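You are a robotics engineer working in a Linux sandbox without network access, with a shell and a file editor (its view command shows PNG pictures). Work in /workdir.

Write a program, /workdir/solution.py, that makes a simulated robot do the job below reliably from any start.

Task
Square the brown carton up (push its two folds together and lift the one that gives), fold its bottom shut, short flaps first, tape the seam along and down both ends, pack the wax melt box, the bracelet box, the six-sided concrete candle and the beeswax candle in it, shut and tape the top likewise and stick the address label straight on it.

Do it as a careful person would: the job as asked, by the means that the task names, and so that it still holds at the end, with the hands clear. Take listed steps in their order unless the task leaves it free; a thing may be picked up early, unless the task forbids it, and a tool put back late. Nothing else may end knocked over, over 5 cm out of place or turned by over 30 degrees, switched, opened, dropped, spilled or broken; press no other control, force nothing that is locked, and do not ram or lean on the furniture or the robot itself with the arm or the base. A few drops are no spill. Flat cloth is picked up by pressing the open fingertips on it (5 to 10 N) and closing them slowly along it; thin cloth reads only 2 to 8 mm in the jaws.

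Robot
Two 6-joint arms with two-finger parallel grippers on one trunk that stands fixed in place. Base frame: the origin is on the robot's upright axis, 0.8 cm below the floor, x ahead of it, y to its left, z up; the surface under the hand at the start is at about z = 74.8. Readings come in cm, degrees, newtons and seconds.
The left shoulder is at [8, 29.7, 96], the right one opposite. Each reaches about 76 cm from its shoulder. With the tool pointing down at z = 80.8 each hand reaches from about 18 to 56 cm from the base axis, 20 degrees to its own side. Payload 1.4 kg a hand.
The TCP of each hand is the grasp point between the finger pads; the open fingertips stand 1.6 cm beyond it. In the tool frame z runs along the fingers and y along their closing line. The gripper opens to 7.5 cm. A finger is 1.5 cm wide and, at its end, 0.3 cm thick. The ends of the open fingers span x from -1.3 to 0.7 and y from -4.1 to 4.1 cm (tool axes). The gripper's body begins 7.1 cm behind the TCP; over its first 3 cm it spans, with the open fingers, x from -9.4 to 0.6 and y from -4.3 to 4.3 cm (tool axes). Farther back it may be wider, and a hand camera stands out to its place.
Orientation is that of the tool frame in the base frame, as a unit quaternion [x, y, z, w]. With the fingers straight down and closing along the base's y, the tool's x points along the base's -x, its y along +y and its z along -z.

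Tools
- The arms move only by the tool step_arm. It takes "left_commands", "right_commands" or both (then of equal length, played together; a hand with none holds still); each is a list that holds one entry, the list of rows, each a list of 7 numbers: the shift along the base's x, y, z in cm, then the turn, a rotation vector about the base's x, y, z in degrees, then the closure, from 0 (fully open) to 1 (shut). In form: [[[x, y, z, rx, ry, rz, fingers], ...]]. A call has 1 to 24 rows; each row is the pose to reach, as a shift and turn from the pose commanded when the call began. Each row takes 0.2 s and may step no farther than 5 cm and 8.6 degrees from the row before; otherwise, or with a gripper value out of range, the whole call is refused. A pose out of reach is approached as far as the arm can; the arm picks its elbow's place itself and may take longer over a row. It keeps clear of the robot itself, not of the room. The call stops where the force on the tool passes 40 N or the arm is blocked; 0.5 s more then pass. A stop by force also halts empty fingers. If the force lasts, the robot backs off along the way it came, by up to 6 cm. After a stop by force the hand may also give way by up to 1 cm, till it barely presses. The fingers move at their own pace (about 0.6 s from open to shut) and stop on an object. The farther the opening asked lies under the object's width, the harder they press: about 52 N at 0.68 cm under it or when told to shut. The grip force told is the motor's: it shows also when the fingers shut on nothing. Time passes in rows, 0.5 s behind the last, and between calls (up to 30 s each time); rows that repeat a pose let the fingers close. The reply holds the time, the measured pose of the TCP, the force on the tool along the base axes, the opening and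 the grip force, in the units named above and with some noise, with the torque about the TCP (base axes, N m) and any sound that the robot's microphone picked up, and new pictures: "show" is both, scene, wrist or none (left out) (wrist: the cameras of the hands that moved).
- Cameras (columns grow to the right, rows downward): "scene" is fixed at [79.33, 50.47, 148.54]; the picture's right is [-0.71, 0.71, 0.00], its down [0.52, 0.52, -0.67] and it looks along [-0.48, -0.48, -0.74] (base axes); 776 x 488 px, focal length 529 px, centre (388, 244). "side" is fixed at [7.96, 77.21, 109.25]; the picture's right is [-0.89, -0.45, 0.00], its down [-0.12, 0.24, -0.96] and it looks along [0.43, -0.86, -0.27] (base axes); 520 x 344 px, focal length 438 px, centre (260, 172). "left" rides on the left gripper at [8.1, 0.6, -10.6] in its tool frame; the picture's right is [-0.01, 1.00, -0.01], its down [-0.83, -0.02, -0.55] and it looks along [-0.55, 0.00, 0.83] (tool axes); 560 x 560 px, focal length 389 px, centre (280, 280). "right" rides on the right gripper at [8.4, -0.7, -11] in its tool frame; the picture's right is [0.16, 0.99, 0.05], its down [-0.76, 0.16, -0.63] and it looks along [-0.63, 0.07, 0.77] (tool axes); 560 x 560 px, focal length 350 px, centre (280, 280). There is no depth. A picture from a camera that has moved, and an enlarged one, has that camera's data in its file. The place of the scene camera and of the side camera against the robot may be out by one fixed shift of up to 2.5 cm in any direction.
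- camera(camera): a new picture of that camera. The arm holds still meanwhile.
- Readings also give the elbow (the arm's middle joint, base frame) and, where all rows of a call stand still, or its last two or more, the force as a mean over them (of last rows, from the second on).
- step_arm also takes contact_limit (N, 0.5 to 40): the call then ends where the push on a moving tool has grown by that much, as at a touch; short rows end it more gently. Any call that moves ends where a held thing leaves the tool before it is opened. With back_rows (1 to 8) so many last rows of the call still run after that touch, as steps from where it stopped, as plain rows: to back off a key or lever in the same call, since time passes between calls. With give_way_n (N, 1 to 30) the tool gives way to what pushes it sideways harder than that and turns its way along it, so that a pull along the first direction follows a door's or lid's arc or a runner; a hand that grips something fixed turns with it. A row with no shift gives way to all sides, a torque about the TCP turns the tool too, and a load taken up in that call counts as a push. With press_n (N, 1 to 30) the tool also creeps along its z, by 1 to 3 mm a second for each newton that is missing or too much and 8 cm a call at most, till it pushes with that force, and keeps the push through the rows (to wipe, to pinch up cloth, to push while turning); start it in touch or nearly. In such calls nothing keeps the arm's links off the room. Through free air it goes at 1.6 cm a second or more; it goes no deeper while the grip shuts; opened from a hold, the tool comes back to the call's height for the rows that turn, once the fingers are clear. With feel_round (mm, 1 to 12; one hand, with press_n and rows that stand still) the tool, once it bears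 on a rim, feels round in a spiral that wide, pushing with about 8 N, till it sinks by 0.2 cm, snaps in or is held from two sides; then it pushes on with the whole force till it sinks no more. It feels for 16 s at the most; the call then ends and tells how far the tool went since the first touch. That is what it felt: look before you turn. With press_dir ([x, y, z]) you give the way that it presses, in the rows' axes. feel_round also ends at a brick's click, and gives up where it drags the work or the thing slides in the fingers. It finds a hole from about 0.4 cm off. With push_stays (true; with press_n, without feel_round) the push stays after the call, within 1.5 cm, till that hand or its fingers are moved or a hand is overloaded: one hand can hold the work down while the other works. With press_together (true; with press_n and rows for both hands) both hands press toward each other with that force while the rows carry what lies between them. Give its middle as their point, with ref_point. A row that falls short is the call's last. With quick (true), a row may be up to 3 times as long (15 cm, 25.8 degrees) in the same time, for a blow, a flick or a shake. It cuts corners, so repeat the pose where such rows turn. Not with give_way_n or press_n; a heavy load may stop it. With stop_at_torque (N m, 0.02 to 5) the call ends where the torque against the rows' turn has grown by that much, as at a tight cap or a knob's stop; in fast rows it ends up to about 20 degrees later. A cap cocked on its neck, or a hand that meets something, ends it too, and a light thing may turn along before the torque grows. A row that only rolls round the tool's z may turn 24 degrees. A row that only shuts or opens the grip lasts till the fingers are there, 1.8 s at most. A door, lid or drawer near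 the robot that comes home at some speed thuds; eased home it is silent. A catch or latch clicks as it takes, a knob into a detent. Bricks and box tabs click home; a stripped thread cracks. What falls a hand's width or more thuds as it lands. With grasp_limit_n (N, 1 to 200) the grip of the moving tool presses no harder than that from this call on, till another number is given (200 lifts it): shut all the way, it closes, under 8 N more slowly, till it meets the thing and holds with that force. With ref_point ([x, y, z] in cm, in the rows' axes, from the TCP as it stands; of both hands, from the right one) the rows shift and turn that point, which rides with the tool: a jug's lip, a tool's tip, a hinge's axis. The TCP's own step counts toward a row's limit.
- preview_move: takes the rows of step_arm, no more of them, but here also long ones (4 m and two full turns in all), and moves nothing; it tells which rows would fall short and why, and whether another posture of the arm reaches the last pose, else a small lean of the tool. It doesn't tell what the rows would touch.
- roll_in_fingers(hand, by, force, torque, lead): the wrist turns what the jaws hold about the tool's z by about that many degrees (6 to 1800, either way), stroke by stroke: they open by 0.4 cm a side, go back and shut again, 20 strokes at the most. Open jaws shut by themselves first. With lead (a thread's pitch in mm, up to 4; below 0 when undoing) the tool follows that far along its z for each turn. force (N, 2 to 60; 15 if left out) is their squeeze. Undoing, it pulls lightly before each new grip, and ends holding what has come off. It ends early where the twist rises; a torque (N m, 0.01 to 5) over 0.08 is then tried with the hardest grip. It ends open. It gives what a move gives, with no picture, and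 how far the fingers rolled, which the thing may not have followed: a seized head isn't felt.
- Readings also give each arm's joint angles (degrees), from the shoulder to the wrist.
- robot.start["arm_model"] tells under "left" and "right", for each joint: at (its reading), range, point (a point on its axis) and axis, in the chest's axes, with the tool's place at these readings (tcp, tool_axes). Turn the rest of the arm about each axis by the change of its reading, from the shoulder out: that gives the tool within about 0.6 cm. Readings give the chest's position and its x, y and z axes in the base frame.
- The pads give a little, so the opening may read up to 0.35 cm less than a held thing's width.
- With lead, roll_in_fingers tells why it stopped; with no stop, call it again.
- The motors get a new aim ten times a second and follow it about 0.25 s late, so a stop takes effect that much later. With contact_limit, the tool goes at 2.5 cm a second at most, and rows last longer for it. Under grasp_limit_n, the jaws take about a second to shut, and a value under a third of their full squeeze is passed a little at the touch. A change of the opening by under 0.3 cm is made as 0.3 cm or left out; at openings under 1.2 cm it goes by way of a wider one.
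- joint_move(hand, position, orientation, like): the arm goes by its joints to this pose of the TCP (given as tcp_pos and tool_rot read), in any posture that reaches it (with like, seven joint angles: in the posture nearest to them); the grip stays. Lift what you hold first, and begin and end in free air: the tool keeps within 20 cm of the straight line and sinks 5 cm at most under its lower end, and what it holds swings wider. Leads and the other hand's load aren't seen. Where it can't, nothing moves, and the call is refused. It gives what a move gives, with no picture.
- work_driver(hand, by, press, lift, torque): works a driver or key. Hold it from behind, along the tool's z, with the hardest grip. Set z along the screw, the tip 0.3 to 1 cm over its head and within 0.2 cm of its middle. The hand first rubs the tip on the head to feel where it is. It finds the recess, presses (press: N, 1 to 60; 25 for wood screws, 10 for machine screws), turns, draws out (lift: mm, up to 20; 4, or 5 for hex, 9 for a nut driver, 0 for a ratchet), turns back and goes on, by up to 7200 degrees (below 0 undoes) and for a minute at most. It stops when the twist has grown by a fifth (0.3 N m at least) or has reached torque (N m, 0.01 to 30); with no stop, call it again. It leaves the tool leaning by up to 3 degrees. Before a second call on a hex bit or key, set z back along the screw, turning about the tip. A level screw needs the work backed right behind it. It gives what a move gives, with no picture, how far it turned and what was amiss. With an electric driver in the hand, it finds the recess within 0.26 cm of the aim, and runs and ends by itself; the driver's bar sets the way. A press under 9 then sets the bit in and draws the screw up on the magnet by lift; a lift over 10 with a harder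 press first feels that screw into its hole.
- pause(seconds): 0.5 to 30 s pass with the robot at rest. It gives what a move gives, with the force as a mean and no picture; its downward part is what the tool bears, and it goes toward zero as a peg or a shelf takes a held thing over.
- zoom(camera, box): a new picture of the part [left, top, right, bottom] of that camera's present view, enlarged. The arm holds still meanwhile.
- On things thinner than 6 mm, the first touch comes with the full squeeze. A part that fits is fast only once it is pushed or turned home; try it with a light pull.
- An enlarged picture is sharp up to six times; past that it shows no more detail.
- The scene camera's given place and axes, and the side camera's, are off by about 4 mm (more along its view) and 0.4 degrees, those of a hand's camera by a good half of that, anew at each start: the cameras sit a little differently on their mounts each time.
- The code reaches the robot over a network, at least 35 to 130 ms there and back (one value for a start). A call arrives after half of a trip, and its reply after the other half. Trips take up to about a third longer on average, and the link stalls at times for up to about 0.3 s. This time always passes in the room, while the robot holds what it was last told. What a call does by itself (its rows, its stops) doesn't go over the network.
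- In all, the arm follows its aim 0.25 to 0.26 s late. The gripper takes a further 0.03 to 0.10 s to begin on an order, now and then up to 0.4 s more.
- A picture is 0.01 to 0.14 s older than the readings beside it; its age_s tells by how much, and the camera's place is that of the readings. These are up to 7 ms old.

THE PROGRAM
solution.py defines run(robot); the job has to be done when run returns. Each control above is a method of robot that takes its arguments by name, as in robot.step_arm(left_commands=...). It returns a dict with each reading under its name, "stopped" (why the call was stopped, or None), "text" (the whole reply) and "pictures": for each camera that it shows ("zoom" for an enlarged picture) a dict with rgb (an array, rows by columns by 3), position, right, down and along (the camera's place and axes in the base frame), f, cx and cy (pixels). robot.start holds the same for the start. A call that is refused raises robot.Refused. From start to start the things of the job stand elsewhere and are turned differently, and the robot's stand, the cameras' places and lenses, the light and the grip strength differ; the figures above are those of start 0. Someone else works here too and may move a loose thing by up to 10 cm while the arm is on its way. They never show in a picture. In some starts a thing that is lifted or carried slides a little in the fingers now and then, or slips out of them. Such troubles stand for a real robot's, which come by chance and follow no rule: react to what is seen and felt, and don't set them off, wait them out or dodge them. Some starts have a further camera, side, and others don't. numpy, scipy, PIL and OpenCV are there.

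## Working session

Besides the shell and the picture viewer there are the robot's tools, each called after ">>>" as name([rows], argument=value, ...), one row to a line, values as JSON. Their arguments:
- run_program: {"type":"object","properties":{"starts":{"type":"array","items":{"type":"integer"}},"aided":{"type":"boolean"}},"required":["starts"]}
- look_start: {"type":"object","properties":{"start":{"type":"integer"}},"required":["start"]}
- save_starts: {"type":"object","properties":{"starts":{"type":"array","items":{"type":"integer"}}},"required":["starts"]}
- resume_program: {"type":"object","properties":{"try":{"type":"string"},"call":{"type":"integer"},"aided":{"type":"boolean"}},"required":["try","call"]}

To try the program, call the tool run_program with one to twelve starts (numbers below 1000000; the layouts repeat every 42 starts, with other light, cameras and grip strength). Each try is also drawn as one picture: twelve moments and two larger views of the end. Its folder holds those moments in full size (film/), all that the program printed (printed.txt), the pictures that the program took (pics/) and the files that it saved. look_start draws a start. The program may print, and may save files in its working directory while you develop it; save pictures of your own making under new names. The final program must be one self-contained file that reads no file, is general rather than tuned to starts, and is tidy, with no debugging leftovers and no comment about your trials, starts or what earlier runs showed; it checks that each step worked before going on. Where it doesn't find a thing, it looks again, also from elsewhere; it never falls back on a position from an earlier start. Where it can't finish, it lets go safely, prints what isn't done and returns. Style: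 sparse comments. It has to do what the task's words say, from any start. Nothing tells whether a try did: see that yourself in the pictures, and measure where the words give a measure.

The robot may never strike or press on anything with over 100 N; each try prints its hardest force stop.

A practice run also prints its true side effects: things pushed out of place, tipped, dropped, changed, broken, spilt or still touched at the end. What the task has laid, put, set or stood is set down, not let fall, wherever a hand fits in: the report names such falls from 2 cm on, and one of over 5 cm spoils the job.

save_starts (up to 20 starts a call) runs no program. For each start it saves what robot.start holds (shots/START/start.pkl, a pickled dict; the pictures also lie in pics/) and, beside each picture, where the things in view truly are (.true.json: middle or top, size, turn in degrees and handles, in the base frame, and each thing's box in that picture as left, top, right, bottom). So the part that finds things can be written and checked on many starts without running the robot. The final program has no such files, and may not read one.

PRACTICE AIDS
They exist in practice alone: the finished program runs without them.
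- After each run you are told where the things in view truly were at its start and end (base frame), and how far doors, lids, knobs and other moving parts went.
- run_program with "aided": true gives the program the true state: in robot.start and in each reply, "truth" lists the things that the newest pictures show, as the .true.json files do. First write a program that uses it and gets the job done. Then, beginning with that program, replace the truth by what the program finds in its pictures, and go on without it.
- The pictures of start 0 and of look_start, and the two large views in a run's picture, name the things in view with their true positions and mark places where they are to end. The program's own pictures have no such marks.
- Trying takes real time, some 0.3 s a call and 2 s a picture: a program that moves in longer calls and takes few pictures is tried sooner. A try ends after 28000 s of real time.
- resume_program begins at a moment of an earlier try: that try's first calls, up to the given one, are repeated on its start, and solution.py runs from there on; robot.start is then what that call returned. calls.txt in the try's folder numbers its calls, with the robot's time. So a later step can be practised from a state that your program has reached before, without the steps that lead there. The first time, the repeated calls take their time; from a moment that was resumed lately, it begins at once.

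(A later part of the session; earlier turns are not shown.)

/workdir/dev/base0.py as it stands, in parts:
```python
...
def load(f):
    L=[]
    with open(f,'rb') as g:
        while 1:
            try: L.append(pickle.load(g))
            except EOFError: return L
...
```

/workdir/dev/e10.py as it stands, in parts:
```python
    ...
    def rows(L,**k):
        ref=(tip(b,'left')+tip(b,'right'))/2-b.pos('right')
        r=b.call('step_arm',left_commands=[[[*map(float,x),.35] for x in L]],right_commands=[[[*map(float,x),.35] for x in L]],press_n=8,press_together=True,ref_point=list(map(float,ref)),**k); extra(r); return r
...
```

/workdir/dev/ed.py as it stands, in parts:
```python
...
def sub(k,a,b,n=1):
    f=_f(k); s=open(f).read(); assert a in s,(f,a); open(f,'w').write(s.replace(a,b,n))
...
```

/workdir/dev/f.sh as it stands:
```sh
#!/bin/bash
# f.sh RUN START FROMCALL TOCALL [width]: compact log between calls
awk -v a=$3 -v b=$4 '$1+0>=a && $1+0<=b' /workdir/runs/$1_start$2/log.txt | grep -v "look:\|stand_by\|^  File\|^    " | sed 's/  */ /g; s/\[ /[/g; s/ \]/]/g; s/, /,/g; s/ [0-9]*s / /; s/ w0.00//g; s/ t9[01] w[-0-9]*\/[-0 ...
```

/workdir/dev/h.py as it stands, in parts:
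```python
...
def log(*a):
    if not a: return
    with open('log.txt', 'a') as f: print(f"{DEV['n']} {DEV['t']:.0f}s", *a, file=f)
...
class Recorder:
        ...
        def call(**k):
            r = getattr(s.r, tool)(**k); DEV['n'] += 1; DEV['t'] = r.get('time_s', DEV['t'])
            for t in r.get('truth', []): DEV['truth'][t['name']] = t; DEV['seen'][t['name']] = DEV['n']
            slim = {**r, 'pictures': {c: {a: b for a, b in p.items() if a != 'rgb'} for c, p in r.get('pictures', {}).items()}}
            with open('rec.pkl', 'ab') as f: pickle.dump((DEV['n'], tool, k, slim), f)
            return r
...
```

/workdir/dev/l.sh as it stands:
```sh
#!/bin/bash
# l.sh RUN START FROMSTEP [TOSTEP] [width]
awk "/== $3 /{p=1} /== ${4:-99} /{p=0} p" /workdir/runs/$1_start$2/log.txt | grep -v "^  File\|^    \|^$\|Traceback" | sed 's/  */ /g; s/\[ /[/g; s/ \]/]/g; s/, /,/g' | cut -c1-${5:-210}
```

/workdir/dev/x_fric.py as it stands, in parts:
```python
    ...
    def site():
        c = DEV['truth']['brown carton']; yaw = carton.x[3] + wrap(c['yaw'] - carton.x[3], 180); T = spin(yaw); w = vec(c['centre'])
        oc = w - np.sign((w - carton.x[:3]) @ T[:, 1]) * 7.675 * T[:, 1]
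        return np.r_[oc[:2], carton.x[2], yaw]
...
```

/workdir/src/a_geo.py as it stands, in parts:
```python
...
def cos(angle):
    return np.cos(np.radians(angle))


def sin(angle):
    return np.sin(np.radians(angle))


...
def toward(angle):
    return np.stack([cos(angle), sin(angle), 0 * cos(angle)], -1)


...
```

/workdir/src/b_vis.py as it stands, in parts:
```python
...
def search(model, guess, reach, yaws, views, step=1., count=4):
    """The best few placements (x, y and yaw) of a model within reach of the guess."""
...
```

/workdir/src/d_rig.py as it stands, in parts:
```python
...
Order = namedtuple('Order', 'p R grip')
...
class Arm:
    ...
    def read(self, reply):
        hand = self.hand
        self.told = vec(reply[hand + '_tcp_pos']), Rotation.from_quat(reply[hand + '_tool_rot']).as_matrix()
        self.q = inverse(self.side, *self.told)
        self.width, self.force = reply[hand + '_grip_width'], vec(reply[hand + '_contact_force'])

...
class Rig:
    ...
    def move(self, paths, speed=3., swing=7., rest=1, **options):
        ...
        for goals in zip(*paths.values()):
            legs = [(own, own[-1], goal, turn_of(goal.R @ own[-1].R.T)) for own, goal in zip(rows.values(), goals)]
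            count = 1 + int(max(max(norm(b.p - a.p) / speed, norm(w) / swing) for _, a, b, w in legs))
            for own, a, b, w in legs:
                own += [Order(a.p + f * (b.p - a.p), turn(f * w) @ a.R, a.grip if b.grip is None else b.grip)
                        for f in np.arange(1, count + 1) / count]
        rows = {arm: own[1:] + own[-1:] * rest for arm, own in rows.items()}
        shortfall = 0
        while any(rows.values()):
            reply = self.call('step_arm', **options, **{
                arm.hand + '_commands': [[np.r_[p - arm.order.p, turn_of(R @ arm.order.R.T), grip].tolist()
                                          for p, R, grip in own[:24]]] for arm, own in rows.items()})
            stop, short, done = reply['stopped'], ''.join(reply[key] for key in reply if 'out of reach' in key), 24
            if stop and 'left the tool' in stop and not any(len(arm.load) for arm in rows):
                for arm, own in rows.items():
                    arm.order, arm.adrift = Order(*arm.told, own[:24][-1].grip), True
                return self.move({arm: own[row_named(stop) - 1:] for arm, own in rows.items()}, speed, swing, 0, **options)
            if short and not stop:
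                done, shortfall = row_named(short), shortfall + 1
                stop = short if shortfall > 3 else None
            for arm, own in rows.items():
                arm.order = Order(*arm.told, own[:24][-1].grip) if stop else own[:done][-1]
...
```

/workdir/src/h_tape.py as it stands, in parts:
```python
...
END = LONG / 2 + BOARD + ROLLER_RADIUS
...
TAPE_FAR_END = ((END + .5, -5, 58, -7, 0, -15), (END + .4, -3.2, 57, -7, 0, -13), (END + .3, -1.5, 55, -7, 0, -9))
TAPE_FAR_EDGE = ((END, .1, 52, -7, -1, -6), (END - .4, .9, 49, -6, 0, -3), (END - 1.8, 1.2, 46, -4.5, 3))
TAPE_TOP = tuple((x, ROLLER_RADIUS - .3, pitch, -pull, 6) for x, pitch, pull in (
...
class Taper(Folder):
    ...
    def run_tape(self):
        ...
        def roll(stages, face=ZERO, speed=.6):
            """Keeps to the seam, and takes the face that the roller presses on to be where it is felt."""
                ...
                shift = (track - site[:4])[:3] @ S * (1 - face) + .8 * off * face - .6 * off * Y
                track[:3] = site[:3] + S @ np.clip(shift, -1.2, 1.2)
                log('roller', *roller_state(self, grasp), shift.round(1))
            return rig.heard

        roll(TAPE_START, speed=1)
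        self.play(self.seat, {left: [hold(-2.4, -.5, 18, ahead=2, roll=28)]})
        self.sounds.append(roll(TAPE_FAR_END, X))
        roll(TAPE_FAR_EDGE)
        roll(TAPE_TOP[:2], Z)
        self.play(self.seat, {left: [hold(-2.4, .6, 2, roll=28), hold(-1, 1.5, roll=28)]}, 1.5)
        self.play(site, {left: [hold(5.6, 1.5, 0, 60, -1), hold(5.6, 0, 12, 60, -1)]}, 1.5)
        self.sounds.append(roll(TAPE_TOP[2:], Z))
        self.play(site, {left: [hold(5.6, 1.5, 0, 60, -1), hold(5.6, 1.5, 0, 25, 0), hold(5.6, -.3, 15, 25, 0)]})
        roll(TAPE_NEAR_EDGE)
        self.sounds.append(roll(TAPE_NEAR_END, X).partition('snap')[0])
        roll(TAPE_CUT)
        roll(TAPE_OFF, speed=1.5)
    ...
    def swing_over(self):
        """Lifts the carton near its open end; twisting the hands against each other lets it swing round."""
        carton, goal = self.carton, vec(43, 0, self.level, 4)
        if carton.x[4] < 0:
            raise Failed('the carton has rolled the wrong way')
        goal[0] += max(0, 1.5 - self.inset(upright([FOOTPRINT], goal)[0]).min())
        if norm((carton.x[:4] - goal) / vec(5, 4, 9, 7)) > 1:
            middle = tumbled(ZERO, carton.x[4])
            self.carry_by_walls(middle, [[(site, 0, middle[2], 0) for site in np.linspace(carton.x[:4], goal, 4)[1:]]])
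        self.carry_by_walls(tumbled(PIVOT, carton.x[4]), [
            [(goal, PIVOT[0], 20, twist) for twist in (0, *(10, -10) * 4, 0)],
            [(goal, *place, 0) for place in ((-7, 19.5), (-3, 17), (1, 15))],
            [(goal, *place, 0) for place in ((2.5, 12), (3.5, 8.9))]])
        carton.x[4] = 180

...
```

```bash
cd /workdir && sed -n 215,321p src/d_rig.py; python3 - <<'E'
import pickle,glob
def records(d):
    with open(d+'/rec.pkl','rb') as g:
        while 1:
            try: yield pickle.load(g)
            except EOFError: return
for s in (45,57,58,59,61):
    for n,tool,k,x in records(f'/workdir/runs/080_start{s}'):
        t=[t for t in x.get('truth',[]) if 'tape' in t['name']]
        if t: print(s,n,{k:v for k,v in t[0].items() if k not in('box',)}); break
E
for d in runs/07[3-9]_* runs/080_*; do grep -h "see tape gun" $d/log.txt | grep -v old | head -1 | sed 's/.*ERR//' | tr -d '\n'; echo -n " ${d##*start}; "; done | sed 's/  */ /g'
```

```text
        nodes = [arm.joints(p + up * Z - back * R[..., 2], R, ZERO) for up in (0, 5, 12) for back in (0, 5, 12)][1:]
        nodes += [middle + self.random.normal(0, size, (count, 6)) / weights
                  for middle in (start, goal, ends.mean(0)) for size in (8, 18, 35)]
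        nodes = np.vstack(nodes)
        nodes = np.vstack([ends, nodes[(margin(nodes) > 3) & (shortfall(nodes) == 0)]])
        lengths = cdist(nodes * weights, nodes * weights)
        costs, lacks = lengths + 10, {}
        while True:
            before = shortest_path(costs, indices=1, return_predecessors=True)[1]
            way = [0]
            while way[-1] != 1:
                way.append(before[way[-1]])
            links = [tuple(sorted(link)) for link in zip(way, way[1:])]
            if all(link in lacks for link in links):
                break
            for i, j in set(links) - set(lacks):
                lacks[i, j] = shortfall(np.linspace(nodes[i], nodes[j], 3 + int(lengths[i, j] / 3))).max()
                costs[i, j] = costs[j, i] = costs[i, j] + 200 * lacks[i, j]
        worst = max(lacks[link] for link in links)
        log(*['tight route', worst, tight, count] * int(worst > .7))
        if worst > .7 and count < 40:
            return self.route(arm, start, goal, opening, count + 16)
        if worst > 2.2:
            raise Failed(f'no free way for the {arm.hand} arm')
        return nodes[way]

    def travel(self, arm, order, pace=1.):
        """Takes the arm through free air to the order."""
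        if arm.adrift:
            with suppress(self.robot.Refused):
                self.call('joint_move', hand=arm.hand, position=arm.order.p.tolist(),
                          orientation=Rotation.from_matrix(arm.order.R).as_quat().tolist())
                arm.adrift = False
        opening = arm.width if order.grip is None else max(arm.width, 7.5 * (1 - order.grip))
        way = self.route(arm, inverse(arm.side, *arm.order[:2]), inverse(arm.side, *order[:2]), opening)
        orders = []
        for a, b in zip(way, way[1:]):
            p, R, _ = skeleton(arm.side, np.linspace(a, b, 11))
            rate = max(norm(np.diff(p, axis=0), axis=1).max() / 4.4, norm(turn_of(R[1:] @ R[:-1].mT), axis=1).max() / 8)
            orders += [arm.at(q, order.grip) for q in np.linspace(a, b, 2 + int(10 * rate / pace))]
        self.move({arm: orders[1:]}, 4.8, 8.4)

    def stand_by(self, arm):
        """Puts the hand up at its own side, out of the other one's way and of the scene camera's sight."""
        swing, eye = arm.side * np.arange(30, 91, 10), told_place(self.scene_picture)[0]
        q = arm.joints(shoulder(arm.side) + 25 * toward(swing) + 5 * Z, leaning(25, swing, swing))
        centres, radii = arm.balls(q, 7.5)
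        sights = unit(np.stack(grid(range(32, 62, 6), range(-18, 22, 6), (76, 88)), -1) - eye)
        hiding = (norm(np.cross(sights[:, None, None], centres - eye), axis=-1) < radii + 1).any(-1).mean(0)
        order = arm.at(q[np.argmin(hiding + abs(swing) / 500)])
        if norm(order.p - arm.order.p) > 2:
            self.travel(arm, order)

    def masks(self, riding=None):
        result = []
        for arm in self.arms:
            centres, radii = (values[len(arm.load):] for values in arm.balls())
            result.append((centres, radii * 1.3 + .1 if arm is riding else radii + .6))
        return result

    def view(self, arm):
        picture = self.call('camera', camera=arm.hand)['pictures'][arm.hand]
        view, q = View(picture, arm.camera(), VIEW_SPREAD, self.masks(arm)), arm.q
        view.locate = lambda: arm.camera(q)
        return view

    def scene(self, target, radius):
        """The scene camera's view of a ball round the target."""
        whole = self.scene_picture

        def locate():
            return twisted(told_place(whole), self.scene_error)

        d = (target - locate()[0]) @ locate()[1]
        size = vec(whole['rgb'].shape[1::-1])
        half = size / 2 * np.clip(2 * radius * whole['f'] / d[2] / size[1], .2, 1)
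        middle = np.clip(size / 2 + whole['f'] * d[:2] / d[2], half, size - half)
        box = np.r_[middle - half, middle + half].round().astype(int).tolist()
        view = View(self.call('zoom', camera='scene', box=box)['pictures']['zoom'], locate(),
                    vec(.3, .3, .3, .05, .05, .05), self.masks())
        view.locate = locate
        return view

    def look(self, arm, target, distance=32., slope=55., bearing=None, unlike=()):
        """A hand camera's view of the target, from about that far, that steeply and along that bearing."""
        count = 4000
        far, steep = distance * self.random.uniform(.75, 1.5, count), slope + self.random.uniform(-25, 25, count)
        ahead = heading(target - shoulder(arm.side)) + self.random.normal(0, 70, count)
        sight = toward(ahead) * cos(steep)[:, None] - np.outer(sin(steep), Z)
        eyes = target - far[:, None] * sight
        R = frame(sight, self.random.normal(size=(count, 3))) @ turn(-13 * X) @ arm.mount[1].T
        q = arm.joints(eyes, R, arm.mount[0])
        cost = norm(q - arm.q, axis=1) / 70 + (4 * np.log(far / distance)) ** 2 + ((steep - slope) / 20) ** 2
        if bearing is not None:
            cost += (wrap(ahead - bearing) / 35) ** 2
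        for earlier in unlike:
            cost += 6 * np.exp(-norm(q - earlier, axis=1) / 70)
        centres, radii = self.other(arm).balls()
        along = np.clip(sight @ (target - centres).T, 8, far[:, None])
        beside = norm(target - centres - along[..., None] * sight[:, None], axis=2) - radii
        cost += np.maximum(0, 7 - beside.min(1)) / 2
        best, flaw = self.choose({arm: q}, cost, room=4)
        if flaw > 2:
            raise Failed(f'the {arm.hand} camera finds no viewpoint')
        self.travel(arm, arm.at(q[best]))
        arm.idle = True
        return self.view(arm)
45 1 {'name': 'red tape gun', 'centre': [52.8, -31.4, 77.8], 'size': [30.7, 12.5, 5.8], 'yaw': -51.0, 'tilt': 0, 'foot_top_z': [74.9, 80.7], 'handles': [[45.5, -25.2, 77.8]]}
57 6 {'name': 'red tape gun', 'centre': [63.4, -18.9, 76.9], 'size': [30.7, 12.5, 5.8], 'yaw': -7.0, 'tilt': 0, 'foot_top_z': [74.0, 79.8], 'handles': [[53.9, -19.5, 76.9]]}
58 1 {'name': 'red tape gun', 'centre': [45.7, -29.2, 77.3], 'size': [30.7, 12.5, 5.8], 'yaw': -28.0, 'tilt': 0, 'foot_top_z': [74.4, 80.2], 'handles': [[36.6, -26.4, 77.3]]}
59 11 {'name': 'red tape gun', 'centre': [49.8, -24.3, 76.7], 'size': [30.7, 12.5, 5.8], 'yaw': -16.0, 'tilt': 0, 'foot_top_z': [73.8, 79.6], 'handles': [[40.4, -23.4, 76.7]]}
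61 1 {'name': 'red tape gun', 'centre': [49.8, -32.8, 76.8], 'size': [30.7, 12.5, 5.8], 'yaw': 3.0, 'tilt': 0, 'foot_top_z': [73.9, 79.7], 'handles': [[40.6, -35.1, 76.8]]}
[-0.1 -0.2 -0.2] 1 0; [ 0.3 0.3 -0.3] 1 1; [-0.4 -0.2 0. ] -0 10; [-1.5 -0. -0.1] -1 11; [-0.1 0.1 -0.2] -0 2; [-0.8 0.1 0.1] -0 5; [-0.2 -0.2 -0.4] -1 6; [-1.9 -1.4 1. ] -2 8; [-0.1 -0.2 0.1] 0 0; [-0. 0.2 -0.3] 0 2; [-1.2 -0.7 -0.1] -1 20; [-0.5 -0.1 0.1] -0 21; [-1.2 -0.1 0. ] -0 22; [0.1 0.6 0.3] -0 23; [-0.7 0.2 0.1] 0 5; [-0. -0. -0.1] -0 8; [-0.2 -0. -0.3] 0 2; [-0.3 0.1 0.1] -0 45; [-0.4 -0.3 0.1] -0 46; [-0.6 -0.1 -0. ] -0 48; [ 0.6 0.7 -0.1] 0 49; [-0.7 0.2 0. ] 0 5; [-0.6 0.1 0.1] -0 51; [-0.6 -0.1 -0.1] -1 55; [ 1.1 0.2 -0.1] 0 56; [ 0.1 -0.2 0.2] 0 42; [ 0.3 0.4 -0.1] 0 43; [-0.4 0.4 -0.1] 1 44; [-0.3 0. 0.1] -0 45; [-0.8 -0. 0.1] -0 47; [0. 0. 0.1] 0 50; [-0.4 -0.3 -0.2] -1 52; [-1.4 -0.1 0.1] -1 53; [-0.2 0.3 0.1] 0 54; 44; 44; 44; [-0.3 0. 0.1] 0 45; [-0.8 -0. 0.1] -0 47; [-1.4 -0. 0.1] -0 53; [-0.3 0.3 0.1] 0 54; [ 0.3 -0.1 0. ] 0 57; [-1.5 -0.1 0.2] -0 58; [ 0.9 -0.3 -0.1] -1 59; [-0.4 -0.4 -0.1] -0 60; [ 0.1 -0.7 -0. ] -0 61; 
```

```bash
cd /workdir && cat dev/ed.py && cat > /tmp/e.py <<'E'
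exec(open('/workdir/dev/ed.py').read())
sub('d','''        while any(rows.values()):
            reply = self.call(''','''        while any(rows.values()):
            waiting = {arm: arm.told for arm in self.arms if arm not in rows}
            reply = self.call(''')
sub('d','''            if stop and 'left the tool' in stop and not any(''','''            if stop and 'measured' in stop:
                for arm, told in waiting.items():
                    arm.order, arm.adrift = Order(*told, arm.order.grip), True
            if stop and 'left the tool' in stop and not any(''')
E
python3 /tmp/e.py
dev/f.sh 080 59 297 340 150 | grep -v "^3[23][0-9] carry"; dev/f.sh 080 61 276 291 150
```

```text
import glob
def _f(k): return glob.glob(f'/workdir/src/{k}_*.py')[0] if len(k)==1 else k
def sub(k,a,b,n=1):
    f=_f(k); s=open(f).read(); assert a in s,(f,a); open(f,'w').write(s.replace(a,b,n))
def cut(k,a,b,new):
    """replace from a up to (not including) b; b=None: to the end"""
    f=_f(k); s=open(f).read(); i=s.index(a); j=s.index(b,i+1) if b else len(s); open(f,'w').write(s[:i]+new+s[j:])
297 == 8 turn_over
297 side 0.18766533810183222 0.0 12.0 [-0.04 0.2 -0.98] 7.0
297 side 0.009148162617827964 -36.0 16.0 [-0.62 0.1 -0.78] 9.0
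298 carry_by_walls:1944 L[42.9 10.4 86.] F[1 0 4] m9 C[43.8,7.7,86.7] y-144 B92,91,90,90 T1,-0,-1,- 
299 carry_by_walls:1944 R[56. -8.3 86.3] F[3 -1 1] m9 C[43.8,7.7,86.7] y-144 B92,91,90,90 T-,-,-1,6 
300 carry_by_walls:1952 L[44.8 7.3 86.9] F[-8 6 1] m12 R[53.8 -5.3 86.3] F[-2 -4 0] m9 C[43.8,8.0,86.7] y-144 t89 w87/93 B92,91,90,90 T-,-,-0,5 
300 slack 0.18
301 carry_by_walls:1952 L[42.6 7.7 87.] F[-5 7 4] m10 R[43.4 -7.8 86.1] F[4 -10 -6] m11 C[41.8,8.2,86.7] y-175 B92,91,90,90 T-,-,0,5 
301 slack 0.14
302 carry_by_walls:1952 L[42.4 11.2 86.4] F[-4 -3 2] m7 R[44. -11.3 86.3] F[0 1 -4] m11 C[41.7,8.2,86.7] y-175 B92,91,90,90 T-,-,0,5 
302 slack -6.94
302 side 0.05623473735948516 8.0 8.0 [-0.16 0.11 -0.98] 9.0
302 side 0.037625803708961514 -4.0 16.0 [-0.2 -0.2 -0.96] 9.0
303 carry_by_walls:1944 L[38.4 11. 82.8] F[0 1 4] m8 C[41.7,8.2,86.7] y-175 B92,91,90,90 T-,-0,0,5 
304 carry_by_walls:1944 R[40.6 -11.6 82.5] F[-4 4 4] m9 C[41.7,8.2,86.7] y-175 B92,91,90,90 T-,-0,0,5 
305 carry_by_walls:1952 L[38.7 7.5 82.8] F[-3 6 2] m12 R[39.8 -8. 82.6] F[0 -5 -4] m9 C[41.8,8.2,86.7] y-174 B92,91,90,90 T-,-0,0,5 
305 slack 0.19
307 carry_by_walls:1952 L[38.6 7.4 93.7] F[-1 7 -5] m14 R[40.1 -8. 93.3] F[7 -9 -3] m9 C[38.4,8.0,88.4] y6 B91,90,90,90 T-,-0,0,5 
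307 slack 0.23
308 carry_by_walls:1952 L[42.6 7.8 90.2] F[-6 9 10] m9 R[44.3 -7.5 90.1] F[-5 -4 7] m9 C[41.6,8.6,85.6] y3 t92 w-/93 B91,90,90,90 T-,-0,0,5 
308 slack 0.31
309 carry_by_walls:1952 L[44.8 7.9 84.2] F[-7 10 10] m13 R[46.4 -7.4 85.] F[-6 -6 8] m9 C[44.2,8.5,84.6] y-80 t93 w87/93 B91,90,90,90 T-,-,0,5 
309 slack 0.3
310 carry_by_walls:1952 L[45.9 11.6 82.3] F[0 -2 -4] m9 R[47.2 -11. 82.7] F[2 -2 0] m9 C[44.6,8.4,84.6] y-81 t93 w87/93 B91,90,90,90 T-,-,0,5 
310 slack -6.88
315 tube 0.26 [45.38 -2.45 73.67 8.78 180.] ERR[-0.4 -3.3 -5.3] -0 C[44.6,8.4,84.6] y-81 t93 w-/93 B-,90,90,90 T1,0,0,5
315 tube 0.52 [47.14 -0.05 73.67 8.22 90.] ERR[1.4 -0.9 -0.1] -1 C[44.6,8.4,84.6] y-81 t93 w-/93 B-,90,90,90 T1,0,0,5
315 !!TROUBLE the carton does not swing over
320 tube 0.48 [47.02 0.1 73.67 7.99 90.] ERR[1.3 -0.7 -0.1] -1 C[44.6,8.4,84.6] y-81 t93 w-/93 B91,90,-,90 T1,0,0,5
320 tube 0.48 [47.02 0.1 73.67 7.99 90.] ERR[1.3 -0.7 -0.1] -1 C[44.6,8.4,84.6] y-81 t93 w-/93 B91,90,-,90 T1,0,0,5
320 tube 0.48 [47.02 0.1 73.67 7.99 90.] ERR[1.3 -0.7 -0.1] -1 C[44.6,8.4,84.6] y-81 t93 w-/93 B91,90,-,90 T1,0,0,5
320 side 0.04034356301148118 4.0 12.0 [-0.16 0.14 -0.98] 9.0
320 side 0.05851744362389075 -8.0 16.0 [-0.3 -0.07 -0.95] 9.0
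323 slack 0.25
325 slack 0.31
326 slack 0.36
327 slack 0.39
328 slack -7.15
333 tube 0.53 [42.06 -0.14 73.67 7.16 180.] ERR[1.5 -0.3 0.1] 1 C[39.6,7.8,79.2] y6 B90,-,-,90 T1,0,0,5
334 == 9 open_top
339 watch 0.62 [42. -0.2 73.7 5.4 92.2 0.6 1.7 4.2 0. 90.] ERR[1.4 -0.4 0.1] -1 C[39.6,7.8,79.2] y6 B90,-,-,90 T1,0,0,5
339 site [42. 12. 73.67 70.] flaw 0.6 cost 1.3 [45. 7. 42. 23. 9. 36. 5.] [34. 13. 53. 28. 15.]
276 carry_by_walls:1952 L[42.5 7.6 87.2] F[-4 6 4] m12 R[43.3 -7.9 86.2] F[5 -9 -7] m9 C[42.6,8.1,86.8] y-176 B93,93,90,90 T-,-,1,2 
276 slack 0.17
277 carry_by_walls:1952 L[42.4 11.3 86.6] F[-6 -2 2] m9 R[44. -11.3 86.6] F[1 2 -4] m9 C[42.6,8.1,86.8] y-176 B93,93,90,90 T-,-,0,2 
277 slack -6.96
277 side 0.18171783872124475 4.0 8.0 [-0.13 0.09 -0.99] 8.0
277 side 0.26828358136087593 -4.0 12.0 [-0.16 -0.14 -0.98] 7.0
278 carry_by_walls:1944 L[38.8 11.1 82.8] F[0 1 4] m8 C[42.6,8.1,86.8] y-176 B93,93,90,90 T-,-0,0,2 
279 carry_by_walls:1944 R[40.4 -11.7 82.7] F[-4 2 3] m7 C[42.6,8.1,86.8] y-176 B93,93,90,90 T-,-0,0,2 
280 carry_by_walls:1952 L[38.8 7.6 83.1] F[-1 10 2] m11 R[39.9 -8. 82.9] F[0 -6 -4] m8 C[42.8,8.4,86.9] y-175 B93,93,90,90 T-,-0,0,2 
280 slack 0.09
282 carry_by_walls:1952 L[38.9 7.5 93.8] F[-2 8 -3] m12 R[39.9 -8.1 93.6] F[7 -10 -4] m8 C[39.6,8.3,88.8] y-1 t92 w-/92 B91,91,90,90 T-,-0,0,2 
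282 slack 0.06
283 carry_by_walls:1952 L[42.6 7.8 90.2] F[-5 8 8] m10 R[44.1 -7.7 90.3] F[-6 -4 6] m8 C[42.7,8.6,85.8] y3 t92 w-/92 B91,91,90,90 T-,-0,0,2 
283 slack 0.12
284 carry_by_walls:1952 L[44.9 8. 84.1] F[-5 8 8] m12 R[46.4 -7.6 84.6] F[-5 -6 8] m8 C[45.0,8.5,84.8] y-81 t92 w88/92 B91,91,90,90 T-,-,0,2 
284 slack 0.05
285 carry_by_walls:1952 L[45.6 11.6 82.5] F[-1 -2 -4] m8 R[47.3 -11.1 82.8] F[-7 4 3] m7 C[45.4,8.5,84.8] y-82 t92 w88/92 B91,91,90,90 T-,-,0,2 
285 slack -7.07
290 tube 0.23 [41.75 2.48 73.9 19.24 180.] ERR[-6.2 1.2 -5.3] 11 C[45.4,8.5,84.8] y-82 t92 w-/92 B91,91,90,90 T-,0,0,2
290 tube 0.5 [46.79 0.12 73.9 8.45 90.] ERR[0.3 -0.8 -0.1] 0 C[45.4,8.5,84.8] y-82 t92 w-/92 B91,91,90,90 T-,0,0,2
290 tube 0.5 [46.79 0.12 73.9 8.43 90.] ERR[0.3 -0.8 -0.1] 0 C[45.4,8.5,84.8] y-82 t92 w-/92 B91,91,90,90 T-,0,0,2
290 !!TROUBLE the carton does not swing over
```

```bash
cd /workdir && for s in 45 47 53 54 57 60; do dev/l.sh 080 $s 8 9 200 | grep "carry_by_walls:1952\|side" | tail -7 | sed 's/carry_by_walls:1952//; s/ [0-9]*s / /; s/ w0.00//g; s/ B9.*//; s/ m[0-9]*//g; s/side [0-9.e-]*/side/' | sed -n '1,2p;4,6p' | tr '\n' '|' ; echo; done; grep -n "def tumbled" -A14 src/c_models.py; head -8 src/c_models.py; python3 - <<'E'
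import pickle,glob
def records(d):
    with open(d+'/rec.pkl','rb') as g:
        while 1:
            try: yield pickle.load(g)
            except EOFError: return
for s,ns in ((59,(305,306,307,308,309,323,324,325,326,327)),(45,range(284,292))):
    for n,tool,k,x in records(f'/workdir/runs/080_start{s}'):
        t=[t for t in x.get('truth',[]) if t['name']=='brown carton']
        if n in ns and t: print(s,n,[t[0][k] for k in('centre','size','yaw','tilt','foot_top_z')],x.get('left_tcp_pos'))
E
```

```text
283 side 8.0 8.0 [-0.19 0.05 -0.98] 10.0|283 side -4.0 12.0 [-0.16 -0.14 -0.98] 9.0|288  L[41.2 7.5 95.1] F[0 9 -2] R[42.2 -8. 94.8] F[7 -8 -3] C[42.0,7.7,89.9] y-1 t92 w-/92|289  L[45.3 7.8 91.] F[-4 8 7] R[46.4 -7.6 91.3] F[-6 -4 4] C[45.1,7.9,86.6] y2 t92 w-/92|290  L[48.1 7.9 84.1] F[-6 8 4] R[49. -7.5 84.5] F[-6 -7 4] C[46.2,7.9,82.6] y1 t91 w-/92|
263 side 8.0 8.0 [-0.16 0.11 -0.98] 7.0|263 side -4.0 12.0 [-0.16 -0.14 -0.98] 7.0|268  L[38.8 7.6 94.6] F[-2 8 -4] R[40.1 -8.1 94.7] F[8 -8 -4] C[39.9,7.7,88.9] y1 t92 w-/93|269  L[43.2 7.8 91.1] F[-3 8 7] R[44.2 -7.8 91.4] F[-4 -5 7] C[42.8,7.9,86.2] y1 t92 w-/93|270  L[45.8 8. 83.6] F[-5 10 4] R[46.7 -7.6 84.2] F[-6 -8 4] C[43.2,7.9,81.3] y0 t90 w-/92|
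264 side 8.0 8.0 [-0.16 0.11 -0.98] 8.0|264 side -4.0 16.0 [-0.2 -0.2 -0.96] 9.0|269  L[38.8 7.4 95.] F[-5 10 0] R[40.1 -8. 94.7] F[8 -11 -4] C[40.7,7.7,89.7] y3 t92 w-/91|270  L[43. 7.9 91.4] F[-4 10 10] R[44.3 -7.6 91.6] F[-5 -7 6] C[43.4,7.9,86.5] y6 t91 w-/91|271  L[45.8 8. 84.3] F[-7 10 3] R[47.1 -7.5 84.4] F[-5 -6 3] C[45.2,8.0,83.3] y4 t93 w-/91|
256 side 8.0 8.0 [-0.16 0.11 -0.98] 10.0|256 side -8.0 12.0 [-0.17 -0.18 -0.97] 8.0|261  L[38.8 7.5 94.] F[-2 8 -2] R[40.1 -8. 93.8] F[7 -9 -3] C[39.9,7.7,88.8] y-3 t93 w-/90|262  L[42.9 7.9 90.5] F[-3 11 10] R[44. -7.6 90.4] F[-4 -6 6] C[42.6,7.7,85.8] y5 t90 w-/90|263  L[45.8 8. 83.2] F[-5 9 4] R[46.8 -7.5 83.4] F[-5 -8 3] C[44.6,7.7,82.5] y5 t91 w-/90|
239 side 8.0 8.0 [-0.19 0.05 -0.98] 10.0|239 side -8.0 16.0 [-0.26 -0.17 -0.95] 9.0|244  L[40.6 7.6 94.] F[-4 11 0] R[41.7 -8.1 93.8] F[7 -11 -4] C[40.8,7.5,88.7] y3 t90 w-/91|245  L[45.2 7.8 90.] F[-3 7 6] R[46.2 -7.8 90.4] F[-4 -7 6] C[44.1,7.7,85.4] y3 t90 w-/91|246  L[47.7 8. 83.1] F[-5 9 4] R[48.7 -7.6 83.5] F[-6 -6 3] C[45.9,7.9,81.9] y1 t91 w-/91|
277 side 4.0 8.0 [-0.13 0.09 -0.99] 8.0|277 side -4.0 12.0 [-0.16 -0.14 -0.98] 7.0|282  L[39. 7.6 93.7] F[2 9 0] R[40. -8.1 93.6] F[6 -10 -5] C[40.5,7.8,88.7] y-1 t91 w-/92|283  L[42.7 7.8 89.7] F[-5 7 7] R[44.2 -7.7 89.9] F[-6 -6 6] C[43.2,8.2,85.6] y2 t92 w-/92|284  L[45.8 8. 82.9] F[-2 11 3] R[46.8 -7.5 83.3] F[-3 -8 4] C[46.1,8.2,83.7] y1 t91 w88/92|
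57:def tumbled(points, pitch):
58-    """Points about the middle of the walls, when the carton has rolled by the pitch from standing bottom up."""
59-    return points @ turn(-pitch * Y) + np.interp(abs(pitch), (0, 90, 180), (TALL / 2 + FLAP, LONG / 2 + BOARD, TALL / 2 + BOARD)) * Z
60-
61-
62-def tumbling_carton(x):
63-    return upright([tumbled(solid, x[4]) for solid in carton_panels(90, [90] * 4, [0] * 4)], x)
64-
65-
66-def label_shape(x):
67-    return upright([cuboid(-5.7, 5.7, -3.8, 3.8, -.03, 0), cuboid(4.25, 5.7, -3.8, 3.8, 0, .01)], x)
68-
69-
70-def feeder_shape(x):
71-    return upright([cuboid(-2.4, 8.3, -5.87, 5.87, -7.4, -.25)], x) + label_shape(x)


# ---------------------------------------------------------------- the things

LONG, SHORT, TALL, FLAP, BOARD = 21., 15., 10.6, 7.5, .35
FLAT = 2.1
TABLE_DEPTH, TABLE_WIDTH = 69.5, 119.5
ROLLER, ROLLER_RADIUS = vec(14.15, -5.05, 0), 1.2
59 305 [[41.8, 8.2, 86.7], [21.0, 10.6, 0.4], -174.0, 90, [81.4, 92.0]] [38.68, 9.37, 82.32]
59 306 [[38.2, 8.0, 88.3], [21.0, 10.6, 0.4], 2.0, 92, [76.7, 100.0]] [38.91, 9.33, 93.29]
59 307 [[38.4, 8.0, 88.4], [21.0, 10.6, 0.4], 6.0, 91, [77.0, 99.7]] [38.51, 9.31, 93.14]
59 308 [[41.6, 8.6, 85.6], [21.0, 10.6, 0.4], 3.0, 92, [74.0, 97.3]] [42.67, 9.74, 89.75]
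59 309 [[44.2, 8.5, 84.6], [21.0, 10.6, 0.4], -80.0, 93, [74.1, 95.1]] [45.02, 9.8, 83.76]
59 323 [[44.8, 8.4, 84.8], [21.0, 10.6, 0.4], -79.0, 93, [74.3, 95.3]] [42.0, 9.13, 87.9]
59 324 [[37.6, 7.9, 88.2], [21.0, 10.6, 0.4], 3.0, 91, [76.8, 99.6]] [38.78, 9.29, 93.59]
59 325 [[37.5, 8.3, 88.2], [21.0, 10.6, 0.4], 3.0, 95, [76.8, 99.6]] [38.69, 9.29, 93.67]
59 326 [[40.1, 8.6, 84.8], [21.0, 10.6, 0.4], 5.0, 95, [74.6, 95.1]] [43.04, 9.72, 89.96]
59 327 [[39.5, 7.8, 79.2], [21.0, 10.6, 0.4], 6.0, 90, [73.9, 84.6]] [45.51, 9.73, 82.95]
45 284 [[45.7, 7.8, 87.8], [21.0, 10.6, 0.4], -177.0, 90, [82.5, 93.1]] [40.91, 12.47, 84.79]
45 285 [[45.7, 7.8, 87.8], [21.0, 10.6, 0.4], -177.0, 90, [82.5, 93.1]] [40.92, 12.47, 84.84]
45 286 [[45.9, 7.8, 87.9], [21.0, 10.6, 0.4], -177.0, 90, [82.5, 93.2]] [40.87, 8.94, 85.24]
45 287 [[41.8, 7.5, 89.6], [21.0, 10.6, 0.4], 1.0, 91, [77.9, 101.3]] [41.25, 8.86, 95.72]
45 288 [[42.0, 7.7, 89.9], [21.0, 10.6, 0.4], -1.0, 92, [78.1, 101.6]] [41.01, 8.85, 96.07]
45 289 [[45.1, 7.9, 86.6], [21.0, 10.6, 0.4], 2.0, 92, [75.0, 98.3]] [45.19, 9.11, 91.93]
45 290 [[46.2, 7.9, 82.6], [21.0, 10.6, 0.4], 1.0, 91, [75.1, 90.0]] [47.93, 9.25, 84.99]
45 291 [[46.8, 7.9, 80.4], [21.0, 10.6, 0.4], 1.0, 90, [75.1, 85.7]] [47.9, 12.89, 84.48]
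```

```bash
cd /workdir && cat > /tmp/e.py <<'E'
exec(open('/workdir/dev/ed.py').read())
sub('h','''((-7, 19.5), (-3, 17), (1, 15))],
            [(goal, *place, 0) for place in ((2.5, 12), (3.5, 8.9))]])''','''((-8.5, 19.5), (-8.5, 18), (-4, 16.8), (1, 15.3))],
            [(goal, *place, 0) for place in ((4, 13), (4.5, 8.9))]])''')
sub('h','''(END - .4, .9, 49, -6, 0, -3), (END - 1.8, 1.2, 46, -4.5, 3))''','''(END - .4, 1.1, 49, -6, 0, -3), (END - 1.8, 1.4, 46, -4.5, 3))''')
sub('h','''        roll(TAPE_FAR_EDGE)
''','''        track[:3] -= .6 * toward(site[3] + 90)
        roll(TAPE_FAR_EDGE)
''')
E
python3 /tmp/e.py; dev/f.sh 080 59 158 222 150 | grep -v withdraw; grep -n "def fold_long_flaps" -B42 -A32 src/g_carton.py
```

```text
160 watch 0.57 [40. 0.9 73.7 84. 87.9 -1.6 102. -0.6 100.2 0.] ERR[1.5 -0.2 -0.2] -0 C[30.9,2.2,86.7] y-96 B99,100,-2,-1 T-,-0,1,-
161 == 5 fold_long_flaps
161 site [47. -3. 73.67 30.] flaw 0.0 cost 0.1 [30. 10. 31.] [51. 41. 11. 25. 33. 24. 13. 13. 13. 13. 12. 9. 11.]
163 carry:1688 R[47.7 -1.5 101.8] F[0 0 2] w5.05 m9 C[30.9,2.2,86.7] y-96 B99,100,-2,-1 T-,-0,-,0 
164 carry:1689 R[47.4 1. 95.5] F[-2 -1 0] w5.05 m26 C[30.9,2.2,86.7] y-96 B99,100,-2,-1 T-,-0,-,0 
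165 take:1163 R[47.8 1.1 95.6] F[-10 -3 -5] w0.29 m26 C[31.1,2.3,86.7] y-96 t89 w87/93 B97,98,-2,-1 T1,-,-,0 
166 carry:1692 R[51.5 -9. 95.3] F[6 2 2] w0.29 m24 C[41.5,4.3,86.7] y-149 B95,95,-1,-1 T1,-,-,0 
167 carry:1694 R[51.5 -9. 95.4] F[-2 -1 -2] w0.29 m51 C[41.5,4.3,86.7] y-149 B95,95,-1,-1 T1,-,-,0 
168 release:1174 R[51.5 -9. 95.4] F[-4 -1 -4] w4.00 m51 C[41.5,4.2,86.7] y-149 B95,95,-1,-1 T1,-,-,0 
169 carry:1696 R[49.7 -10.4 101.2] F[-1 0 -4] w4.00 m39 C[41.5,4.2,86.7] y-149 B95,95,-1,-1 T-,-0,-,0 
174 watch 0.54 [46.7 -2.7 73.7 31.3 87.1 -1.1 98. -0.5 96.3 0.] ERR[1.5 -0.2 -0.2] 0 C[41.5,4.2,86.7] y-149 B95,95,-1,-1 T-,-0,1,-
176 crease_long_flap:1705 R[41. 3.2 101.7] F[0 -1 3] w4.99 m17 C[41.5,4.2,86.7] y-149 B95,95,-1,-1 T-,-0,1,- 
177 crease_long_flap:1706 R[43.4 4.3 95.7] F[0 0 4] w4.99 m50 C[41.5,4.2,86.7] y-149 B95,95,-1,-1 T-,-0,1,- 
178 crease_long_flap:1707 R[43.5 4.5 95.6] F[-6 -7 0] w0.26 m50 C[41.4,4.5,86.7] y-148 B95,95,-2,-1 T1,-,1,- 
180 crease_long_flap:1710 R[44.6 3.3 95.2] F[0 0 0] w0.26 m45 C[41.6,4.9,86.7] y-148 B92,91,28,-1 T-,-0,1,- 
181 crease_long_flap:1711 R[44.5 3. 94.9] F[0 0 -3] w3.97 m59 C[41.6,4.9,86.7] y-148 B92,91,20,-1 T-,-0,1,- 
182 crease_long_flap:1712 R[42.9 -0.2 100.3] F[0 2 -3] w3.97 m51 C[41.6,4.9,86.7] y-148 B92,91,20,-1 T-,-0,1,- 
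183 plough_right_flap:1726 L[38. 4.6 90.2] F[0 0 3] w6.79 m8 C[41.6,4.9,86.7] y-148 B92,91,20,-1 T-,-0,1,- 
184 plough_right_flap:1727 L[39.3 2.2 90.1] F[-4 4 1] w6.79 m13 C[41.7,4.7,86.7] y-148 B92,91,20,-1 T-,-0,1,- 
185 plough_right_flap:1728 R[48.6 -14.5 97.6] F[-9 1 -3] m19 C[41.7,4.7,86.7] y-148 B92,91,20,-1 T-,-0,1,- 
186 plough_right_flap:1729 R[46.4 -9.7 96.6] F[2 -6 1] m25 C[41.6,5.1,86.7] y-148 t89 w89/91 B92,91,20,13 T-,-0,2,- 
187 plough_right_flap:1730 R[44.4 -7.8 91.9] F[-3 3 11] m41 C[41.9,4.7,86.7] y-147 B92,91,20,90 T-,-0,0,7 
188 plough_right_flap:1731 L[37.9 5.2 91.6] F[4 -3 -2] w6.79 m7 C[41.9,4.7,86.7] y-147 B92,91,20,90 T-,-0,0,7 
189 plough_right_flap:1732 R[45.1 -7.7 91.6] F[-2 -3 23] m9 C[41.8,5.6,86.7] y-147 B92,91,20,90 T-,-0,3,-0 
192 watch 0.57 [47.4 -1.4 73.7 33. 87.9 20.9 93.6 91.8 91.8 0.] ERR[1.6 -0.4 -0.2] -0 C[41.8,5.6,86.7] y-147 B92,91,20,90 T-,-0,-,-0
193 fold_left_flap:1767 L[40.1 7.3 98.] F[5 -2 1] m23 C[41.8,5.6,86.7] y-147 B92,91,20,90 T-,-0,-,-0 
195 fold_left_flap:1768 L[47.3 -4.2 91.3] F[-2 2 17] m24 C[43.0,3.8,86.7] y-147 B95,92,90,90 T-,-,0,15 
196 fold_left_flap:1770 R[46.7 -11.7 101.4] F[10 0 3] m4 C[43.1,3.7,86.7] y-147 B96,93,91,53 T-,-,-0,16 
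197 fold_left_flap:1771 L[47. -4.3 91.3] F[0 0 17] m24 C[43.1,3.7,86.7] y-147 B95,92,90,53 T-,-,-0,16 
200 watch 0.49 [48.5 -3.2 73.7 33.1 87.3 90.9 65.2 44. 98. 0.] ERR[1.5 -0.3 -0.2] 0 C[43.1,3.7,86.7] y-147 B94,92,90,53 T-,-,-0,16
200 !!TROUBLE the long flaps are not shut
206 watch 0.55 [48.5 -2.4 73.7 32.9 87. 53.3 90.7 52.6 88. 0.] ERR[1.5 -0.3 -0.2] -0 C[43.1,4.5,86.7] y-147 B92,91,53,53 T-,-0,1,-
207 lower_right_flap:1758 R[48.8 -10.1 98.] F[-11 -2 -4] m-1 C[43.1,4.5,86.7] y-147 B92,91,53,53 T-,-0,-,6 
208 lower_right_flap:1759 R[47.3 -7.6 91.6] F[2 -3 26] m-2 C[43.1,4.5,86.7] y-147 B92,91,53,90 T-,-0,-,6 
211 watch 0.56 [48.4 -2.5 73.7 32.9 86.5 52.7 90.7 71.2 91.9 0.] ERR[1.5 -0.3 -0.2] -0 C[43.1,4.5,86.7] y-147 B92,91,53,90 T-,-0,-,6
212 fold_left_flap:1767 L[41.2 6.1 98.] F[5 -2 1] m26 C[43.0,4.5,86.7] y-147 B92,91,53,90 T-,-0,-,6 
214 fold_left_flap:1768 L[48.4 -5.3 91.4] F[-1 0 14] m27 gap1.0 C[43.0,4.6,86.7] y-147 B92,92,88,90 T-,-0,-,6 
215 fold_left_flap:1770 R[48.7 -11.5 101.5] F[3 0 -1] m4 C[43.0,4.6,86.7] y-147 B92,92,88,90 T-,-0,-,6 
216 fold_left_flap:1771 L[48.2 -5.4 91.4] F[0 0 20] m28 C[43.0,4.5,86.7] y-147 B92,91,90,90 T-,-0,-,6 
219 watch 0.51 [48.5 -2.6 73.7 33.1 87.1 90.3 89.9 66.9 92.6 0.] ERR[1.5 -0.5 -0.2] 0 C[43.1,4.5,86.7] y-147 B92,91,90,89 T-,-0,-,6
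219 !!TROUBLE the long flaps are not shut
407-        self.play(site, {right: [push(-4.4, 1, 1), hold(-4.8, 1, 1), hold(-3.6, .3, 17)]})
408-
409-    def trap_short_flaps(self, rim):
410-        """The left hand holds both springy short flaps down until the right long flap leans over them."""
411-        site, left, right = self.carton.x, self.left, self.right
412-        span, start = partial(span_short_flaps, rim), site[RIGHT_FLAP]
413-        press = max((partial(press_right_edge, rim, azimuth) for azimuth in range(46, 77, 2)),
414-                    key=lambda aim: min(margin(postures(right, site, [aim(start), aim(40), aim(88)])).min(), 14))
415-        self.rig.stand_by(right)
416-        self.go(left, site, span(.3, 1.8, 9))
417-        self.play(site, {left: [span(.3, 1.8, 3.5), span(-.2, 1.8, 1.2, 3), span(-1.3, 1.8, -.4, 8)]}, .8, rest=3)
418-        self.go(right, site, above(press(start), 2.5))
419-        self.play(site, {right: [press(start), *(press(angle, 7.5) for angle in np.linspace(start, max(start, 27), 4))]}, .7)
420-        self.play(site, {left: [span(-1.8, 2.4, 1), span(-4, 2.8, 5), span(-5.5, 3.5, 10), span(-5, 10, 11)]}, 1.5)
421-        self.play(site, {right: [press(angle, 5.5) for angle in (45, 60, 75, 88)]}, .7)
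422-        self.rig.wait(5)
423-        self.play(site, {right: [press(75, 3), press(62, 1), press(50), above(press(48), 4)]})
424-        site[[NEAR_FLAP, RIGHT_FLAP, FAR_FLAP]] = 86, 48, 86
425-        self.watch(left, right)
426-        if self.carton.x[RIGHT_FLAP] < 30:
427-            raise Failed('the long flap does not get over the short ones')
428-
429-    def lower_right_flap(self, rim):
430-        """Follows the leaning flap's arc, since a finger that slides on it drags the carton along."""
431-        site, hold = self.carton.x, partial(hold_right_flap, rim)
432-        arc = [hold(*on_right_flap(angle, 3.9), down) for angle, down in np.linspace((site[RIGHT_FLAP], 0), (90, 17), 5)]
433-        self.go(self.right, site, above(arc[0], 0, 4))
434-        self.play(site, {self.right: arc}, .7)
435-
436-    def fold_left_flap(self, rim):
437-        """The right hand meanwhile keeps its flap and the carton down."""
438-        carton, left, right = self.carton, self.left, self.right
439-        site, push, hold = carton.x, partial(push_left_flap, rim), partial(hold_right_flap, rim)
440-        site[[NEAR_FLAP, RIGHT_FLAP, FAR_FLAP]] = 90
441-        self.watch(left)
442-        self.go(left, carton.x, push(11, 6.4, 0, 62))
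443-        self.play(carton.x, {left: [push(8, 6.4, 0, 62), push(4.5, 6.3, 0, 66), push(1.5, 6), push(0, 5), push(-1.6, 3.5),
444-                                    push(-2.4, .6, 3), push(-2.4, -.1, 14)]}, .7)
445-        self.play(site, {right: [hold(-3.6, .6), hold(-4.4, 3), push_right_flap(rim, -7.6, 10)]}, 1.5)
446-        self.play(carton.x, {left: [push(-2.4, -.1, 14, roll=28)]})
447-        carton.x[LEFT_FLAP] = 90
448-
449:    def fold_long_flaps(self):
450-        """Ends with the left fingers across both flaps."""
451-        carton = self.carton
452-        rim = rim_height(carton.x) + .1
453-        if carton.x[RIGHT_FLAP] < 30:
454-            self.carry(self.taping_site(rim))
455-        if carton.x[[NEAR_FLAP, FAR_FLAP]].min() < 78 and carton.x[RIGHT_FLAP] < 30:
456-            self.trap_short_flaps(rim)
457-        elif carton.x[[LEFT_FLAP, RIGHT_FLAP]].max() < 18:
458-            self.crease_long_flap(LEFT_FLAP, 48)
459-        (self.plough_right_flap if carton.x[RIGHT_FLAP] < 30 else self.lower_right_flap)(rim)
460-        self.fold_left_flap(rim)
461-        self.seat = carton.x
462-        self.watch(self.right)
463-        moved = wrap(carton.x - self.seat)
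464-        if carton.x[[LEFT_FLAP, RIGHT_FLAP]].min() < 78 or norm(moved[:2]) > 3 or abs(moved[3]) > 10:
465-            raise Failed('the long flaps are not shut')
```

```bash
cd /workdir && cat > /tmp/s.py <<'E'
import re,glob,sys,pickle,numpy as np
def records(d):
    with open(d+'/rec.pkl','rb') as g:
        while 1:
            try: yield pickle.load(g)
            except EOFError: return
for d in sorted(sum((glob.glob(f'/workdir/runs/{r}_start*') for r in sys.argv[1:]),[])):
    R={n:x.get('right_tcp_pos') for n,t,k,x in records(d)}
    L=[l for l in open(d+'/log.txt') if 'fold_left_flap:' in l and ' C[' in l]
    out=[]
    for a,b,c in zip(L,L[1:],L[2:]):
        if ' L[' in a and ' L[' in b and ' R[' in c:
            C=[np.array([float(v) for v in re.search(r'C\[([^\]]*)\]',l)[1].split(',')]) for l in (a,b,c)]
            n=[int(l.split()[0]) for l in (a,b)]; yaw=np.radians(int(re.search(r'\] y(-?\d+)',a)[1])%180); y=np.array([-np.sin(yaw),np.cos(yaw),0])
            out.append('%.1f/%.1f R%.1f'%((C[1]-C[0])@y,(C[2]-C[0])@y,(np.array(R[n[1]])-R[n[0]])@y))
    print(d[-11:].replace('_start','#'),' | '.join(out),end=';  ')
E
python3 /tmp/s.py 075 076 080
```

```text
/075#2 -0.9/-1.2 R-0.8 | 0.0/0.0 R-0.0;  075#45 -0.2/-0.4 R-0.2;  075#46 -0.7/-1.3 R-0.6 | 0.0/0.0 R-0.0;  075#48 -0.9/-1.2 R-0.8 | 0.2/0.2 R0.1;  075#49 -0.1/-0.2 R-0.1 | 0.0/0.0 R-0.0;  /075#5 -0.4/-0.5 R-0.3 | 0.0/0.0 R-0.0;  075#51 -0.2/-0.2 R-0.1;  075#55 -0.3/-0.4 R-0.3 | 0.0/0.0 R-0.0;  075#56 -0.1/-0.2 R-0.2 | 0.0/0.0 R-0.0;  076#42 -2.1/-2.2 R-1.7 | 0.1/0.1 R0.0;  076#43 -0.4/-0.4 R-0.3 | 0.0/0.0 R-0.0;  076#44 -0.9/-1.3 R-0.8;  076#45 -0.2/-0.2 R-0.2 | 0.0/0.0 R-0.0;  076#47 -0.9/-1.5 R-0.8 | 0.0/-0.3 R-0.0 | 0.0/-0.8 R-0.0 | 0.1/-0.7 R0.0 | 0.0/0.0 R-0.0;  076#50 -0.4/-0.5 R-0.3 | 0.0/0.0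 R-0.0;  076#52 -0.5/-0.6 R-0.5 | 0.0/0.0 R-0.0;  076#53 -0.6/-0.9 R-0.6;  076#54 -0.1/-0.1 R-0.1;  080#45 0.0/0.0 R-0.0 | 0.0/0.0 R-0.0;  080#47 -0.9/-1.4 R-0.7 | 0.0/0.0 R-0.0;  080#53 -0.4/-0.4 R-0.2 | 0.1/0.1 R0.1;  080#54 -0.1/-0.2 R-0.2 | 0.0/0.0 R0.0;  080#57 -0.1/-0.1 R-0.1 | 0.0/0.0 R-0.0;  080#58 -0.3/-0.3 R-0.2;  080#59 -2.2/-2.3 R-1.8 | 0.1/0.1 R-0.0 | 0.1/0.1 R0.1 | 0.1/0.1 R0.1;  080#60 0.0/0.0 R-0.0 | 0.1/0.1 R-0.0;  080#61 -0.6/-0.8 R-0.4 | 0.1/0.1 R-0.0;  
```

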